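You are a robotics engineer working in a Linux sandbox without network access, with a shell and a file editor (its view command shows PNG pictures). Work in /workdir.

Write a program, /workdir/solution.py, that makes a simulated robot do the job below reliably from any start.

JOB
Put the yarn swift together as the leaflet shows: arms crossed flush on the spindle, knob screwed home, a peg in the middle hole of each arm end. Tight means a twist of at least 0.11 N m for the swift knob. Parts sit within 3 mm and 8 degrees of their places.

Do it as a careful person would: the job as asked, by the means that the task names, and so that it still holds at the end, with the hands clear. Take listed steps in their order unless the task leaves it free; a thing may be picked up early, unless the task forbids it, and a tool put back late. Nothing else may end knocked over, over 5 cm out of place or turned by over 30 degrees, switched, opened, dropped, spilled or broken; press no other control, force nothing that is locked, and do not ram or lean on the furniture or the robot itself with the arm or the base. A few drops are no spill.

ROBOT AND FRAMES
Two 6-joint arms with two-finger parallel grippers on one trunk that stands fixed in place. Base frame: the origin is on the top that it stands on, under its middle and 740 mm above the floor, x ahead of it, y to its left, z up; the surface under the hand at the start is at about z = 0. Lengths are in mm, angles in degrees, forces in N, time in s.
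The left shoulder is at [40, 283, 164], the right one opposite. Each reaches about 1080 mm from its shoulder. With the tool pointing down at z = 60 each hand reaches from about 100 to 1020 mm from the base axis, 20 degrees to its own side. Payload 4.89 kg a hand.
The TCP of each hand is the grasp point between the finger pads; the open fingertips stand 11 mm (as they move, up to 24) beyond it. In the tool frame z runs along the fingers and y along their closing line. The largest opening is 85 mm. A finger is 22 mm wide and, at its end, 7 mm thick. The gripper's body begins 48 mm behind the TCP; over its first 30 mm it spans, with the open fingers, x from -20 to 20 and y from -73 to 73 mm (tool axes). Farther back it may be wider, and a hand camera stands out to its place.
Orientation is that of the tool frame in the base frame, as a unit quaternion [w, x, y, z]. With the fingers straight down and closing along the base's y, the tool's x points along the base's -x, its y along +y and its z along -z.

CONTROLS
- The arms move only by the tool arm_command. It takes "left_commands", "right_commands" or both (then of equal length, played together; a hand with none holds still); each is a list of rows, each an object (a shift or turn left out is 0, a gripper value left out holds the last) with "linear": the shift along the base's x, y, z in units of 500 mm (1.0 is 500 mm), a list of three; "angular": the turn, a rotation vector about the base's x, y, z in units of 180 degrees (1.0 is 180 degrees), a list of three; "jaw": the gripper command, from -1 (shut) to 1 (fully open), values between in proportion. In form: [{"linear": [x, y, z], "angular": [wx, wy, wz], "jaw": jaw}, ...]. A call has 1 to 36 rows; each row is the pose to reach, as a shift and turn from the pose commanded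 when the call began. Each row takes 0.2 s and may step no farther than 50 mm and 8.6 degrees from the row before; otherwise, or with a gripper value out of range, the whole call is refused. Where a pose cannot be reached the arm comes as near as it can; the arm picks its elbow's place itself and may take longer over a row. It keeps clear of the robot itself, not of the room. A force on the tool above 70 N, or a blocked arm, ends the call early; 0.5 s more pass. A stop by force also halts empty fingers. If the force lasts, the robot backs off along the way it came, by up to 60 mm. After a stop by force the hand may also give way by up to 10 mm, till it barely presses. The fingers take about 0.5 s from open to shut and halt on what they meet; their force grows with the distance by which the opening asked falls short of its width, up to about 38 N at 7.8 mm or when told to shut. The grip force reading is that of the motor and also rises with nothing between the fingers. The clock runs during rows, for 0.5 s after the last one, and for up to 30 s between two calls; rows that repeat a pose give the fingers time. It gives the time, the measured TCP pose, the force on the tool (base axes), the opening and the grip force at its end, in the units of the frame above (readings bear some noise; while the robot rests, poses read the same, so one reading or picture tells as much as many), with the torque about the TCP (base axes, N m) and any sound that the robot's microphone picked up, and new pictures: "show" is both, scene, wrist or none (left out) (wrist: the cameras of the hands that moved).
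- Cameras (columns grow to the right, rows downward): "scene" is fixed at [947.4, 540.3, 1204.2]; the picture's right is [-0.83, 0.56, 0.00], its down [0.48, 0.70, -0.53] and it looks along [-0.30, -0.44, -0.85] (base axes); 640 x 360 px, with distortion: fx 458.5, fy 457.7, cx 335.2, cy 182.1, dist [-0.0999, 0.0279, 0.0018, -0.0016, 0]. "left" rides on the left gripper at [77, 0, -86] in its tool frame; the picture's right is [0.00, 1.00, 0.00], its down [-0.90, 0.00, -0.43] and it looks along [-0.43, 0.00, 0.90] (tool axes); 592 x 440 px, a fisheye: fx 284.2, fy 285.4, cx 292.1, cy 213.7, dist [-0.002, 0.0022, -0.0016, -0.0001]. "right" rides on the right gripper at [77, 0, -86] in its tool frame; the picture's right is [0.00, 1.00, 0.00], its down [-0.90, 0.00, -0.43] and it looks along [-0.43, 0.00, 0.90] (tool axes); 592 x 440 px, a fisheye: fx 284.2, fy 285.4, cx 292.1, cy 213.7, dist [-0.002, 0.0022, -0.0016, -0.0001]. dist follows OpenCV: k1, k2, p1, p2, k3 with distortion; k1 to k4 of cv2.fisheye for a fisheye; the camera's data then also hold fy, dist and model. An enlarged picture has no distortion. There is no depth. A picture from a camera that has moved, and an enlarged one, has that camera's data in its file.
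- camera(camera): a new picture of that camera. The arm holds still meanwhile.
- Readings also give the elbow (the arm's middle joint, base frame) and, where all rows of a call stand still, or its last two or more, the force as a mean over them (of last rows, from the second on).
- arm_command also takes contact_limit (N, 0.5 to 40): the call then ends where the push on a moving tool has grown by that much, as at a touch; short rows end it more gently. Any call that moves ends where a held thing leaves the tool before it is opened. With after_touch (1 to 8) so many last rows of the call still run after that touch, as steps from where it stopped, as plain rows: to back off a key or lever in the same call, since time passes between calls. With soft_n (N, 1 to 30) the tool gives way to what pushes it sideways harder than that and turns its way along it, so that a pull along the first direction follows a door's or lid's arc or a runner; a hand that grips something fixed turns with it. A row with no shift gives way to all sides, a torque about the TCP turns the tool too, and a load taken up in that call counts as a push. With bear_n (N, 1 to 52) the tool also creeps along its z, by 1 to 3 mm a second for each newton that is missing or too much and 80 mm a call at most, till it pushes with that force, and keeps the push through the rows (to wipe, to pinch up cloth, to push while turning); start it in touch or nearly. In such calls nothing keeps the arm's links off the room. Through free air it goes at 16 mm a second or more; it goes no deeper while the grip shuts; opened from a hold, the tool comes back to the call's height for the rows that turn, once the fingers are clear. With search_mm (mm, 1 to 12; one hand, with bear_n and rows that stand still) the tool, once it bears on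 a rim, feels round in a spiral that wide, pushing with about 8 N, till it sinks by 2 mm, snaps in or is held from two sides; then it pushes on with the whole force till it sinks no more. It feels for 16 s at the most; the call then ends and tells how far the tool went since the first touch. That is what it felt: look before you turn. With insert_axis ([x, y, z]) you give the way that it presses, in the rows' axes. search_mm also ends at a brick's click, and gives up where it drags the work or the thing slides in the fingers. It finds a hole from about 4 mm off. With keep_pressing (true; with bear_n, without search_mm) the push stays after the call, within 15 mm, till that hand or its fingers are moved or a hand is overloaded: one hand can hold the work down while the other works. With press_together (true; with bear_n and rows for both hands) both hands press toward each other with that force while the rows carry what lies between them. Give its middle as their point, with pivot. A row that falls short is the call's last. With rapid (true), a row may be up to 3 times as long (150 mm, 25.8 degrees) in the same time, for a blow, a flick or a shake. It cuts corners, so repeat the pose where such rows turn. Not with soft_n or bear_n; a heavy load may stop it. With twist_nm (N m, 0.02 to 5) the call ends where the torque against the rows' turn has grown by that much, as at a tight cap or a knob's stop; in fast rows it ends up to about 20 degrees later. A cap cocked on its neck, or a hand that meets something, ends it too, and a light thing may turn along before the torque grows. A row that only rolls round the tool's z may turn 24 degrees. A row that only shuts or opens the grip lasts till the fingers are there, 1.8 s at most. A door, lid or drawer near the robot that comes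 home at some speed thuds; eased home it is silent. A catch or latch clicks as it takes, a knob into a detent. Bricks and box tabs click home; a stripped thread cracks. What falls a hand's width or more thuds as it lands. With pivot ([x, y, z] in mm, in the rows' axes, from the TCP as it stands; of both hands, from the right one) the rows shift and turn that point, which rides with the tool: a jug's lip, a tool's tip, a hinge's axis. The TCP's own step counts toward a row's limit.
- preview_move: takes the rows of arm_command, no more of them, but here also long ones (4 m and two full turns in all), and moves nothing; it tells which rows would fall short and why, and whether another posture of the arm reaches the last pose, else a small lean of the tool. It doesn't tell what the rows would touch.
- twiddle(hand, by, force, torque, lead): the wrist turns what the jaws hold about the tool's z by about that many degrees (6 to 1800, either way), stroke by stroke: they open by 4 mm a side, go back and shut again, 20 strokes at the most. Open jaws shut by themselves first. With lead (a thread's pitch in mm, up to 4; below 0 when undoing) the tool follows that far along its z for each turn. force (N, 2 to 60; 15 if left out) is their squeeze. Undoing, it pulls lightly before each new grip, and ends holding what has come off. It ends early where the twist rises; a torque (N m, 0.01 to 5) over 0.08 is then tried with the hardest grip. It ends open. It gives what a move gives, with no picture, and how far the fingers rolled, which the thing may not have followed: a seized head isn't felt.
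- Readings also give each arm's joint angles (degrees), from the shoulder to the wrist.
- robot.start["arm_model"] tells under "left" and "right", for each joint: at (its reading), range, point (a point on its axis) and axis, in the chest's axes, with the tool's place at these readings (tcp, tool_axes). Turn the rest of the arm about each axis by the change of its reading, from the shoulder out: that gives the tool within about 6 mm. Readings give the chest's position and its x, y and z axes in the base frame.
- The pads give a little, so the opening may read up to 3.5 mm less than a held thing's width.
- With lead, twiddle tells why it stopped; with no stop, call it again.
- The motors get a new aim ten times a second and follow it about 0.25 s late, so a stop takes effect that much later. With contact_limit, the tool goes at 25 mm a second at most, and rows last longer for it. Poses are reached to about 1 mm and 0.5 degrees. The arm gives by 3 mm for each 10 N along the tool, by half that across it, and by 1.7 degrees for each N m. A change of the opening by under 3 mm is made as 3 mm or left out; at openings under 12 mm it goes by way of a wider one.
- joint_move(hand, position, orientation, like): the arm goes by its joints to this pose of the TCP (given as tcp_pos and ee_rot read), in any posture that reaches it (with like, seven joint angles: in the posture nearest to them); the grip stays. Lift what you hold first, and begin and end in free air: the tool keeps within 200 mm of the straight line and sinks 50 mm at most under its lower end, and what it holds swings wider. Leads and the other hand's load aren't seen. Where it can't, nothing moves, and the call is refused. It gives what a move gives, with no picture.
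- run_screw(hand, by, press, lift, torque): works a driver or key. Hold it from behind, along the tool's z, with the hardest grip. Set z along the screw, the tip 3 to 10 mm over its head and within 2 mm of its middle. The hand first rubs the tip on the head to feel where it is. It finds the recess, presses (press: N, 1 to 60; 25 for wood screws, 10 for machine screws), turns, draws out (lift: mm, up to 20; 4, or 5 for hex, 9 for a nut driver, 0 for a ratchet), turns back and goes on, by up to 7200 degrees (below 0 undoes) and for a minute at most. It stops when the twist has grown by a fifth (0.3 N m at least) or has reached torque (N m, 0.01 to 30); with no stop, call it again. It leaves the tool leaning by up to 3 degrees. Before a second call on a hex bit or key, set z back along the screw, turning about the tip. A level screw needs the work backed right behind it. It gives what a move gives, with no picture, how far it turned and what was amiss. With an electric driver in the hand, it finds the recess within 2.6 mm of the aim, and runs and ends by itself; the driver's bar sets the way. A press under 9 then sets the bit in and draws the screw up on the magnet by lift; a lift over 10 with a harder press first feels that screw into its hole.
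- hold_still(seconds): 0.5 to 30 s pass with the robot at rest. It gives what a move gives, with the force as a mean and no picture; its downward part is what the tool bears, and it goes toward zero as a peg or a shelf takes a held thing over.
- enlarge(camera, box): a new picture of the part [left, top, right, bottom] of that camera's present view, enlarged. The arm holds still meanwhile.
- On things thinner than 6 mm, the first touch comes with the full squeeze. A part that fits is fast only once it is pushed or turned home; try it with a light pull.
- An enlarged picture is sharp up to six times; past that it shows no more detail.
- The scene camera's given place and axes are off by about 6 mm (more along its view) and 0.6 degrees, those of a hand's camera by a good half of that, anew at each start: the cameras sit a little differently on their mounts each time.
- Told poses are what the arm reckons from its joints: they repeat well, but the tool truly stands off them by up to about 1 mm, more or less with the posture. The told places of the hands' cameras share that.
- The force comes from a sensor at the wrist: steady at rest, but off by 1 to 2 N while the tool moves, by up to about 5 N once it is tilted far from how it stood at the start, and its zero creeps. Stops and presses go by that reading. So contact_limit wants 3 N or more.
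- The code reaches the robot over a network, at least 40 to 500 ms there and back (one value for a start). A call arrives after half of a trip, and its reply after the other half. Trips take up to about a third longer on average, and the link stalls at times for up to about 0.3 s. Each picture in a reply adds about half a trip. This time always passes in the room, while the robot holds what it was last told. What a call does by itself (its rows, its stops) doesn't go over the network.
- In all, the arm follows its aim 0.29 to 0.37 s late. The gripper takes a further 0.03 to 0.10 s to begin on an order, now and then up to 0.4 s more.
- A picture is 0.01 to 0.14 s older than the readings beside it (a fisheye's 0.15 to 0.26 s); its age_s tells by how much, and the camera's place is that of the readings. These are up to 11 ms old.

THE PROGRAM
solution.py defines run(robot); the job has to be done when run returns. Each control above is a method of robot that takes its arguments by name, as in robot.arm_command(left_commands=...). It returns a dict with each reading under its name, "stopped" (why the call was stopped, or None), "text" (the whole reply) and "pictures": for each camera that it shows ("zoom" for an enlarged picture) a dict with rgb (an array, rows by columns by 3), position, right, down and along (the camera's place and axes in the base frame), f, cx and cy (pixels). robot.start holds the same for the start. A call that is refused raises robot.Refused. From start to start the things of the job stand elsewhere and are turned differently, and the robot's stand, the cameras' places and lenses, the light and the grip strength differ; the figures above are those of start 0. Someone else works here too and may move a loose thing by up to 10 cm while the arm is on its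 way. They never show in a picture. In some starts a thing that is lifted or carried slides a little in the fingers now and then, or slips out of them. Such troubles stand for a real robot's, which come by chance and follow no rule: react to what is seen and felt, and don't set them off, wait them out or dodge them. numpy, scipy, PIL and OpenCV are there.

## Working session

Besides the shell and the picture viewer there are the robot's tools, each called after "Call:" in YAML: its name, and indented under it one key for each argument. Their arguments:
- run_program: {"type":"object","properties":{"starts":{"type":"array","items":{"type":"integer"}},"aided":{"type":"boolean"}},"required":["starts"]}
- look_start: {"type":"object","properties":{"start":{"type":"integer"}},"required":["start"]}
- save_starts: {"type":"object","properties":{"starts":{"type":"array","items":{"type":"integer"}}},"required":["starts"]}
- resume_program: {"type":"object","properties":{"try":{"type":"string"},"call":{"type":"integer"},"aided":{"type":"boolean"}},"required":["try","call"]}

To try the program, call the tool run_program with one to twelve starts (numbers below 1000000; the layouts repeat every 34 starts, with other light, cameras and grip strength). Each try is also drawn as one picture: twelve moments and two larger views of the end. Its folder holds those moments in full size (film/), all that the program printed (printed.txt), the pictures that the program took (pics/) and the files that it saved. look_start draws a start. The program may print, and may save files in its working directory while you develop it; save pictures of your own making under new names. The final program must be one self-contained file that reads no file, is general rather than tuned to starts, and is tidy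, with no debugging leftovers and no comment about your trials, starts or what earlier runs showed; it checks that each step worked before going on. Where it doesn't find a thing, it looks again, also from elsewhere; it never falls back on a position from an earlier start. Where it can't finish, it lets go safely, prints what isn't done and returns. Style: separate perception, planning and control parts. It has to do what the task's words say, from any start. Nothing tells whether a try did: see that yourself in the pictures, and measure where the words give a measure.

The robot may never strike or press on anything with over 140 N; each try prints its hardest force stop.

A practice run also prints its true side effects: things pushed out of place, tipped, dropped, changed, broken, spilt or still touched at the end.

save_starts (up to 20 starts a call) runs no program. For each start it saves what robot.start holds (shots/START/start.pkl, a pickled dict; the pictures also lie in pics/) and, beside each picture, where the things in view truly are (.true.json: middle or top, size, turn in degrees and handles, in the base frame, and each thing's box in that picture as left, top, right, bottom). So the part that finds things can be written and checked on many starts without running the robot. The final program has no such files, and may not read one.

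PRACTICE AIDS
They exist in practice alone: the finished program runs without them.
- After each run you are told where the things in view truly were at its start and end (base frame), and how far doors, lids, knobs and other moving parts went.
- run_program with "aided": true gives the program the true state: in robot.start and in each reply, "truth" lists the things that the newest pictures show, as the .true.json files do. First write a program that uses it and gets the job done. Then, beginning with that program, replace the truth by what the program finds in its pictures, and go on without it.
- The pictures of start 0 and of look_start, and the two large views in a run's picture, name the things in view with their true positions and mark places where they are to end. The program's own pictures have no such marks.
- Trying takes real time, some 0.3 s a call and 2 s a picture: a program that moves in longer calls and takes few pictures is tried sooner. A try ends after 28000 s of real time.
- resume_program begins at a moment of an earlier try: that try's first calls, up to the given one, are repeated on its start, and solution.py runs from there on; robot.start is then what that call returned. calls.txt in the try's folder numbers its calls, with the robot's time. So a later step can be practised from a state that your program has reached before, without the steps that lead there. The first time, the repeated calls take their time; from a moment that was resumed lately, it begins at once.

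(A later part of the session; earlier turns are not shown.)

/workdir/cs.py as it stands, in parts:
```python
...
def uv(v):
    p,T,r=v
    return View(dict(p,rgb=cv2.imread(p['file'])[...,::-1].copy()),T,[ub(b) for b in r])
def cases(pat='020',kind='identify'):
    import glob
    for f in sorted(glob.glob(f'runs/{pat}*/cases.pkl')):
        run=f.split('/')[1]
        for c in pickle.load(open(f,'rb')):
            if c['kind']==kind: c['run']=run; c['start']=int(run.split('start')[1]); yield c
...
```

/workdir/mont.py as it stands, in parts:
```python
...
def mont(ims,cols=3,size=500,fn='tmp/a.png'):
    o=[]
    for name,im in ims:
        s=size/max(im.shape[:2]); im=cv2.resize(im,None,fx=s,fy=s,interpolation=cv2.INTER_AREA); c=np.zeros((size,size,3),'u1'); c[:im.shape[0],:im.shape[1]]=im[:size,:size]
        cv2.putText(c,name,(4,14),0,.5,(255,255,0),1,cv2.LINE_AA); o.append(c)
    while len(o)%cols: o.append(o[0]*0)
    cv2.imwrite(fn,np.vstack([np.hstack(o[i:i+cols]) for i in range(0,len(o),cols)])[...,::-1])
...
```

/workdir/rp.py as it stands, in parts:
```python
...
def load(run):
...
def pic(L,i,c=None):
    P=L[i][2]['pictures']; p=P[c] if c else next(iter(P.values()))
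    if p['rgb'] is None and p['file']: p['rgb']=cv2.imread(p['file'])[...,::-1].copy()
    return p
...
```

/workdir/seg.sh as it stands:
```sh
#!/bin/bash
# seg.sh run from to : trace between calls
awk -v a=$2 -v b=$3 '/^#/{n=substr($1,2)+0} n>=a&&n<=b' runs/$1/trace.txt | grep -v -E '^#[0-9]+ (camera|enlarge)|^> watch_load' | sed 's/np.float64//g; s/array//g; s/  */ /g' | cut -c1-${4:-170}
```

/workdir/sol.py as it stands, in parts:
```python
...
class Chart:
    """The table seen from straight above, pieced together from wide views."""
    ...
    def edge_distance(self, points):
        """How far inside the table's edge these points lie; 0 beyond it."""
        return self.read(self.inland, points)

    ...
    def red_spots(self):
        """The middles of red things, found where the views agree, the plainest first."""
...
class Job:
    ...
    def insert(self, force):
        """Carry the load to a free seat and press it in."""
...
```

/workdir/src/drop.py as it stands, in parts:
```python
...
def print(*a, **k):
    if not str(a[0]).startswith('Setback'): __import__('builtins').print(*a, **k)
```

View /workdir/tmp/a.png

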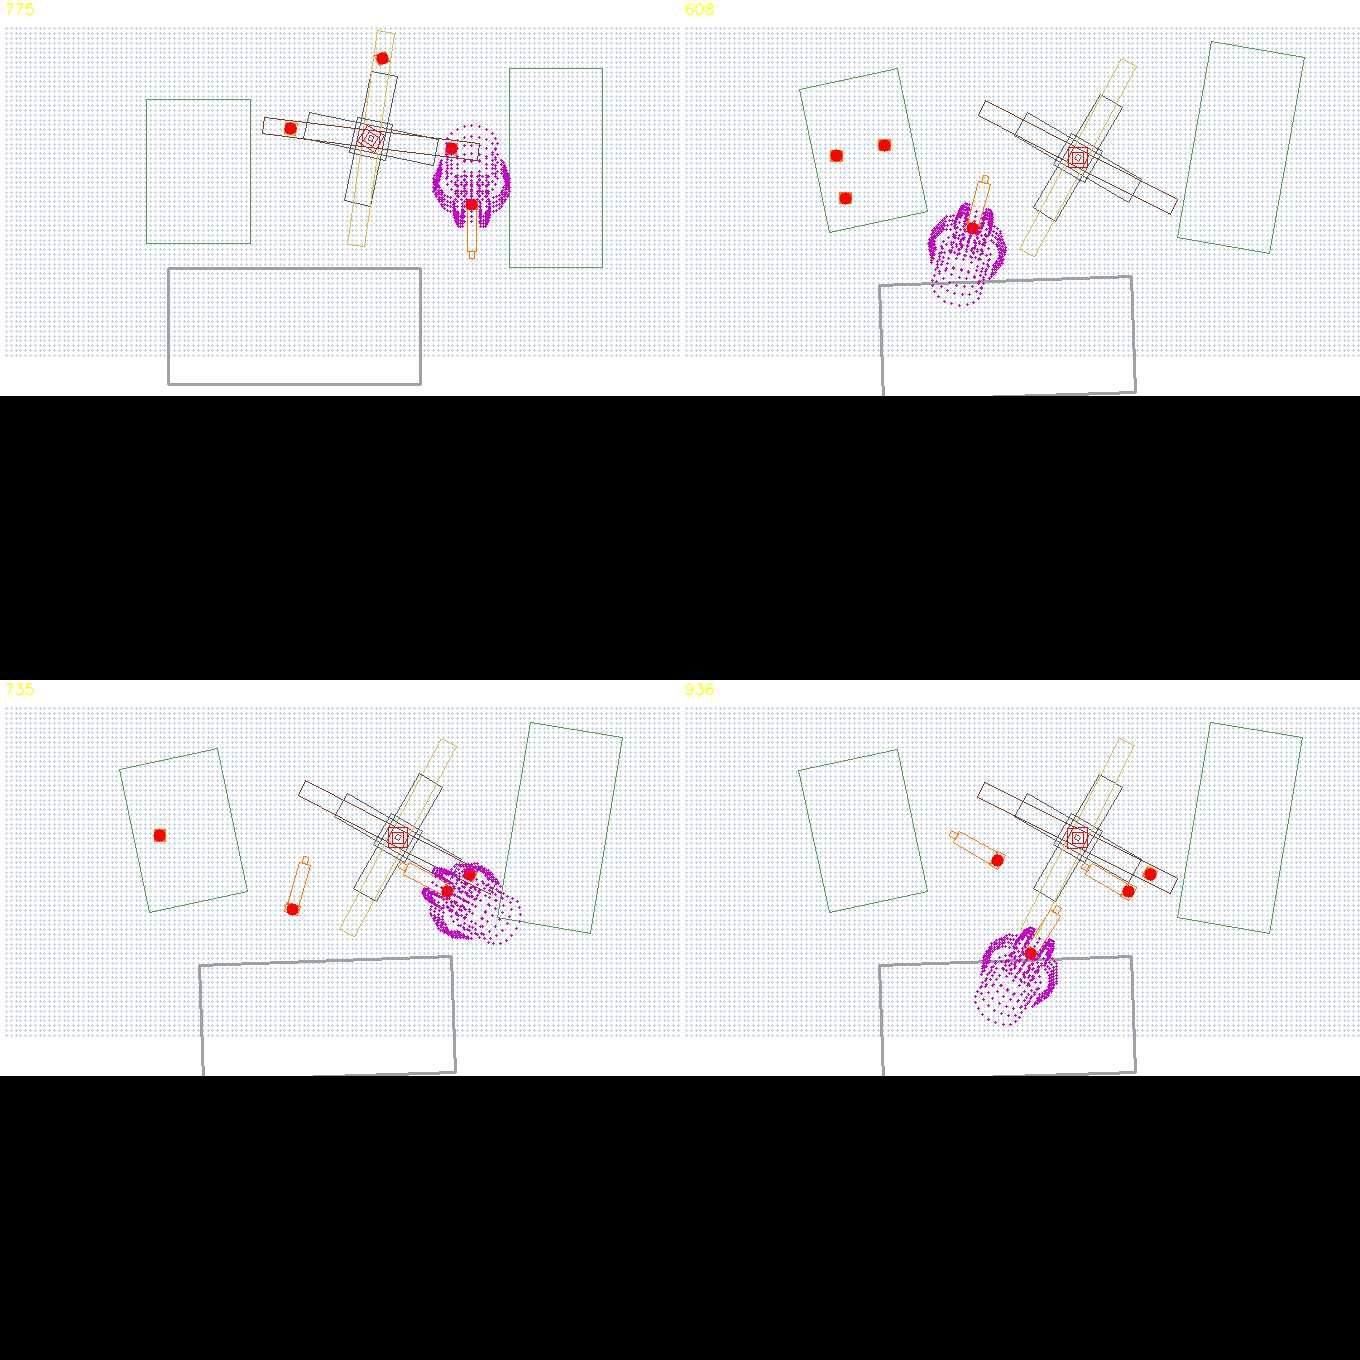

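```bash
cd /workdir && cat > tmp/x8.py <<'E'
import sys,glob,pickle
for d in sorted(glob.glob('runs/01[89]_*')+glob.glob('runs/020_*')):
    L=pickle.load(open(d+'/rec.pkl','rb')); out=[]; last=None; s0=None
    for i,(n,k,r) in enumerate(L):
        if not isinstance(r,dict): continue
        T={t['name']:t for t in r.get('truth',[])}
        if 'swift stand' in T and s0 is None: s0=T['swift stand']
        if 'swift stand' in T and 'pale arm' in T and abs(T['pale arm']['centre'][2]-41)<2 and abs(T['pale arm']['centre'][1]-T['swift stand']['centre'][1])<3:
            a=(T['pale arm']['yaw']-T['swift stand']['yaw']+45)%90-45
            if last is None or abs(a-last)>=2: out.append(f'{i}:{a:.0f}'); last=a
            s1=T['swift stand']
    if out: print(d[5:],' '.join(out),'| stand moved',[a-b for a,b in zip(s1['centre'],s0['centre'])][:2],s1['yaw']-s0['yaw'])
E
python3 tmp/x8.py; cat start0/pics/000_scene.json | head -c 600; ls shots/0/pics; python3 -c "
import json;d=json.load(open('shots/0/pics/000_scene.true.json'));print([k for k in d]);print(d['things'][0],d['things'][1])"
```

```text
018_start10 52:3 | stand moved [-3.0, 5.0] -2.0
018_start3 54:0 | stand moved [-4.0, 4.0] -1.0
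018_start6 52:1 111:3 | stand moved [-7.0, 1.0] -2.0
018_start9 73:1 | stand moved [-2.0, 0.0] -1.0
019_start0 51:0 260:2 | stand moved [0.0, 1.0] -1.0
019_start13 51:0 | stand moved [0.0, 0.0] 0.0
019_start18 52:0 | stand moved [0.0, 0.0] -1.0
019_start22 71:1 | stand moved [4.0, 0.0] -1.0
019_start29 57:1 70:3 | stand moved [-3.0, 2.0] -2.0
019_start33 52:0 105:3 | stand moved [3.0, -1.0] 0.0
019_start7 54:0 | stand moved [-3.0, 2.0] 0.0
019_start9 54:0 79:-8 | stand moved [0.0, 0.0] 0.0
020_start1 96:0 179:2 | stand moved [-6.0, -2.0] -1.0
020_start13 96:0 208:2 | stand moved [0.0, -1.0] 0.0
020_start27 135:0 191:2 198:4 203:2 | stand moved [2.0, 1.0] 0.0
020_start30 101:0 | stand moved [-2.0, 1.0] 0.0
020_start9 108:0 422:-2 542:-4 543:-6 546:-13 878:-17 881:-22 884:-28 887:-34 890:-40 893:-45 899:44 920:-45 | stand moved [-49.0, 38.0] 8.0
{"position": [947.4, 540.3, 1204.2], "right": [-0.8266, 0.5627, 0.0], "down": [0.4769, 0.7005, -0.5309], "along": [-0.2988, -0.4389, -0.8474], "f": 458.5, "cx": 335.2, "cy": 182.1, "fy": 457.7, "dist": [-0.0999, 0.0279, 0.0018, -0.0016, 0], "model": "radial", "age_s": 0.088}000_left.json
000_left.png
000_left.true.json
000_right.json
000_right.png
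000_right.true.json
000_scene.json
000_scene.png
000_scene.true.json
['time_s', 'things']
{'name': 'swift stand', 'centre': [483.0, -63.0, 31.0], 'size': [220.0, 220.0, 62.0], 'yaw': -79.0, 'tilt': 0, 'foot_top_z': [0.0, 62.0], 'box': [315, 147, 375, 201]} {'name': 'pale arm', 'centre': [494.0, -302.0, 27.0], 'size': [360.0, 28.0, 18.0], 'yaw': 173.0, 'tilt': 0, 'foot_top_z': [18.0, 36.0], 'box': [246, 99, 349, 147]}
```

View /workdir/start0/pics/000_scene.png

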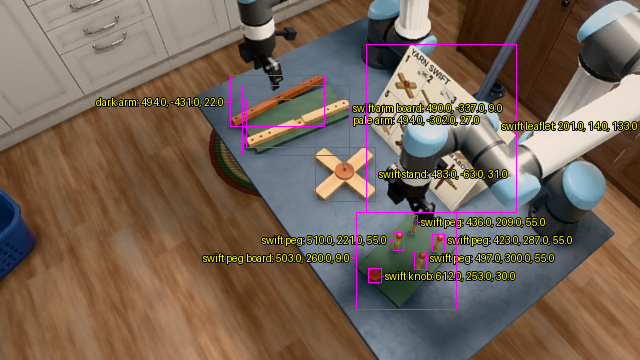

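```bash
cd /workdir && cat > moves.py <<'E'
"""python3 moves.py RUN [name...]: when did fixed things move"""
import sys,glob,pickle,numpy as np
names=sys.argv[2:] or ['swift stand','swift peg board','swift arm board','swift leaflet']
for d in sorted(glob.glob(f'runs/{sys.argv[1]}*')):
    L=pickle.load(open(d+'/rec.pkl','rb')); last={}; out=[]
    for i,(n,k,r) in enumerate(L):
        if not isinstance(r,dict): continue
        for t in r.get('truth',[]):
            if t['name'] in names:
                v=np.array(t['centre'][:2]+[t['yaw']]); p=last.setdefault(t['name'],(i,v)); dv=v-p[1]; dv[2]=(dv[2]+90)%180-90
                if np.abs(dv).max()>=5: out.append(f"{t['name'][6:]}@{p[0]}-{i}:{dv.astype(int).tolist()}"); last[t['name']]=(i,v)
                else: last[t['name']]=(i,p[1])
    print(d[5:],' '.join(out))
E
python3 moves.py 020; python3 moves.py 019; ./seg.sh 020_start9 536 546 210
```

```text
020_start1 stand@382-383:[-6, -3, -1]
020_start13 leaflet@246-256:[6, 0, -1] leaflet@259-281:[7, 0, -2] leaflet@960-961:[-11, -2, -1]
020_start15 leaflet@69-70:[17, -2, 4]
020_start27 leaflet@36-37:[7, -3, 2] leaflet@147-148:[11, -6, 3] leaflet@187-198:[13, -17, 11] leaflet@198-199:[-5, -8, 5] leaflet@202-203:[-6, 3, 2]
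020_start30 leaflet@69-70:[-5, 2, -1]
020_start9 leaflet@37-39:[24, 1, 4] leaflet@124-125:[16, -6, 4] leaflet@155-164:[31, -13, 9] leaflet@715-716:[-82, -2, -13] stand@917-918:[5, -5, -1] stand@919-920:[-54, 43, 9]
019_start0 
019_start13 arm board@101-102:[2, 9, -1]
019_start18 
019_start22 
019_start29 leaflet@83-87:[10, -4, 3]
019_start33 
019_start7 leaflet@34-46:[14, 1, 3] leaflet@60-76:[6, -1, 2]
019_start9 leaflet@37-39:[24, 1, 4] leaflet@69-70:[16, -5, 4] leaflet@78-79:[-6, 144, 15] leaflet@81-82:[-23, -3, -6] leaflet@106-107:[-5, 1, -1]
 fit: knobx1 [419.03 18.5 22.7 ] h-0.0 t[177.8 27.7] o0.83 e0.98 n228
#537 t1221.0 l n3 [410.6, 22.0, 28.8] j6=12.8 F[-0.7, -0.28, 0.3] T[0.0, -0.14, -0.01] w48.6 g0.0 
#538 t1222.9 l n3 [410.8, 22.0, 28.9] j6=13.2 F[-0.38, -0.58, 0.09] T[0.06, -0.09, 0.01] w32.3 g41.1 
> lift 
#539 t1225.2 l n7 [402.8, 25.4, 48.6] j6=13.5 F[0.01, -0.28, -0.08] T[0.04, 0.02, -0.06] w32.3 g41.2 
 fit: knobx1 [411.63 22.07 42.43] h-0.0 t[ 96.4 151.7] o0.93 e0.95 n190
 watch_load: [ 5.99 0.28 -9.55] h24.3 t[ -0.1 -155.5]
> put_down 
 plan_rest: [376.4 29.1 26.8] [([-31., 55., 0.]), (30.0)]
#541 t1233.5 l n19 [376.0, 29.5, 42.9] j6=25.2 F[0.26, 1.9, -0.22] T[0.0, 0.03, 0.24] w32.3 g40.6 
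#542 t1235.8 l n7 [376.9, 29.2, 31.1] j6=25.7 F[-1.12, 2.72, 2.68] T[0.01, -0.18, 0.41] w32.3 g41.3 
#543 t1237.2 l n3 [377.2, 29.1, 29.0] j6=25.1 F[-0.45, 1.53, 0.06] T[-0.01, 0.01, 0.25] w32.3 g40.6 
#544 t1238.7 l n3 [376.9, 28.9, 28.0] j6=25.2 F[-0.71, 1.63, -0.67] T[-0.03, 0.01, 0.26] w32.3 g41.0 
#545 t1240.4 l n3 [377.0, 28.9, 27.9] j6=25.2 F[-0.74, 1.61, -0.5] T[-0.01, -0.02, 0.26] w43.7 g0.1 
#546 t1243.3 l n10 [411.0, 49.0, 48.5] j6=23.1 F[-0.51, 1.81, -0.11] T[-0.01, -0.03, 0.24] w43.7 g0.1 
> mount knob
> survey 
```

```bash
cd /workdir && cat > tmp/x9.py <<'E'
import sys; sys.path.insert(0,'/workdir')
from cs import *
import rp
L=rp.load('020_start9')
ims=[('790',rp.pic(L,790)['rgb'])]
for c in cases('020_start9','survey'):
    if 790<c['call']<825:
        V=[uv(v) for v in c['views']]; ch=Chart(V); print(c['call'],[p.round() for p in ch.red_spots()],[(b[0],b[1][:3,3].round()) for b in c['things'] if b[0]=='peg'])
        print([t['centre'] for t in c['truth'] if t['name']=='swift peg'][:4], ch.edge_distance(np.array([[653,-76.],[640,-76]])))
        ims+=[(str(c['call']),v.picture['rgb']) for v in V]
mont(ims[:3],3,560)
E
python3 tmp/x9.py; ./seg.sh 020_start9 780 792 170
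```

```text
795 [array([519., -71.,  63.]), array([520., -70.,  66.]), array([437., 236.,  97.]), array([438., 236.,  98.]), array([384., 140.,  97.]), array([383., 141.,  97.])] [('peg', array([437., 236.,   7.])), ('peg', array([384., 140.,   7.]))]
[[384.0, 141.0, 55.0], [365.0, 219.0, 55.0], [653.0, -76.0, 87.0], [438.0, 237.0, 55.0]] [19. 32.]
824 [array([518., -69.,  66.]), array([519., -69.,  65.]), array([364., 218.,  99.]), array([364., 218.,  99.]), array([ 513., -206.,  124.]), array([ 512., -203.,  127.]), array([383., 141.,  97.]), array([384., 140.,  98.]), array([383., 141.,  97.])] [('peg', array([ 511., -203.,   38.])), ('peg', array([364., 218.,   9.])), ('peg', array([383., 141.,   7.]))]
[[384.0, 141.0, 55.0], [365.0, 219.0, 55.0], [653.0, -76.0, 87.0], [512.0, -202.0, 87.0]] [19. 32.]
 fit: standx4 [519.68 -67.69 0.05] h9.5 t[-0. 0.] o0.83 e0.89 n718
 fit: pale armx3 [519.71 -67.62 41.05] h-4.0 t[-0. 0.] o0.82 e0.90 n656
 fit: standx1 [519.68 -67.69 0.05] h8.3 t[-0. 0.] o0.89 e0.93 n58
 fit: standx4 [519.77 -67.69 0.1 ] h8.3 t[-0. 0.1] o0.85 e0.90 n714
> align 
 fit: pegx1 [653.16 -80.12 68.47] h5.3 t[ 0.4 -0.2] o0.75 e0.90 n112
 watch_load: [-48.67 0.18 -58.37] h94.2 t[ 0.2 54.9]
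 fit: pale armx1 [520.66 -68.9 41.04] h-3.6 t[-0. -0.] o0.69 e0.84 n150
#782 t1768.5 l n4 [655.4, -57.5, 127.7] j6=-69.1 F[-0.39, 1.22, 1.13] T[0.14, -0.1, 0.05] w14.1 g40.8 
 fit: pegx1 [654.79 -77.46 54.05] h6.5 t[0.2 0.2] o0.77 e0.94 n109
 watch_load: [-48.68 0.15 -58.77] h94.2 t[ 0.2 55. ]
 fit: pale armx1 [520.61 -68.99 41.02] h-3.5 t[-0. 0.] o0.58 e0.90 n202
> drive 
#784 t1773.0 l n16 [655.8, -57.0, 106.2] j6=-69.2 F[-0.24, 1.19, 6.28] T[-0.05, 0.02, -0.01] w13.7 g40.7 
 drive: True miss [ 0.32 -5.3 0.31]
#785 t1774.5 l n3 [655.7, -57.2, 106.4] j6=-69.1 F[0.24, 1.55, 8.98] T[-0.07, -0.03, 0.01] w13.7 g40.8 
#786 t1776.0 l n3 [656.0, -57.2, 107.0] j6=-69.1 F[-0.04, 1.09, 5.46] T[-0.1, -0.07, 0.03] w13.7 g41.0 
#787 t1777.4 l n3 [656.0, -57.1, 107.4] j6=-69.1 F[0.05, 1.15, 2.91] T[0.0, -0.07, 0.01] w13.7 g40.2 
#788 t1779.1 l n3 [655.7, -57.1, 106.1] j6=-69.1 F[-0.11, 1.17, 0.41] T[0.02, -0.07, 0.01] w24.7 g0.2 
#789 t1781.0 l n5 [655.6, -36.9, 120.8] j6=-71.9 F[-0.45, 0.35, -0.04] T[0.07, -0.1, 0.02] w24.7 g0.0 
> accept peg
 fit: pale armx1 [519.9 -68.29 41.11] h-3.4 t[-0. -0.] o0.52 e0.94 n206
 accept: False
! mount: the peg does not sit home
> free_hand 
#791 t1783.9 l n8 [657.3, -0.7, 146.3] j6=-77.3 F[-0.55, 0.73, 0.41] T[0.08, -0.11, 0.03] w24.7 g0.0 
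> mount peg
> survey 
#792 t1788.8 l n20 [419.7, 130.0, 330.4] j6=21.9 F[-0.88, -0.37, -0.91] T[0.12, -0.1, -0.04] w24.7 g0.0 
```

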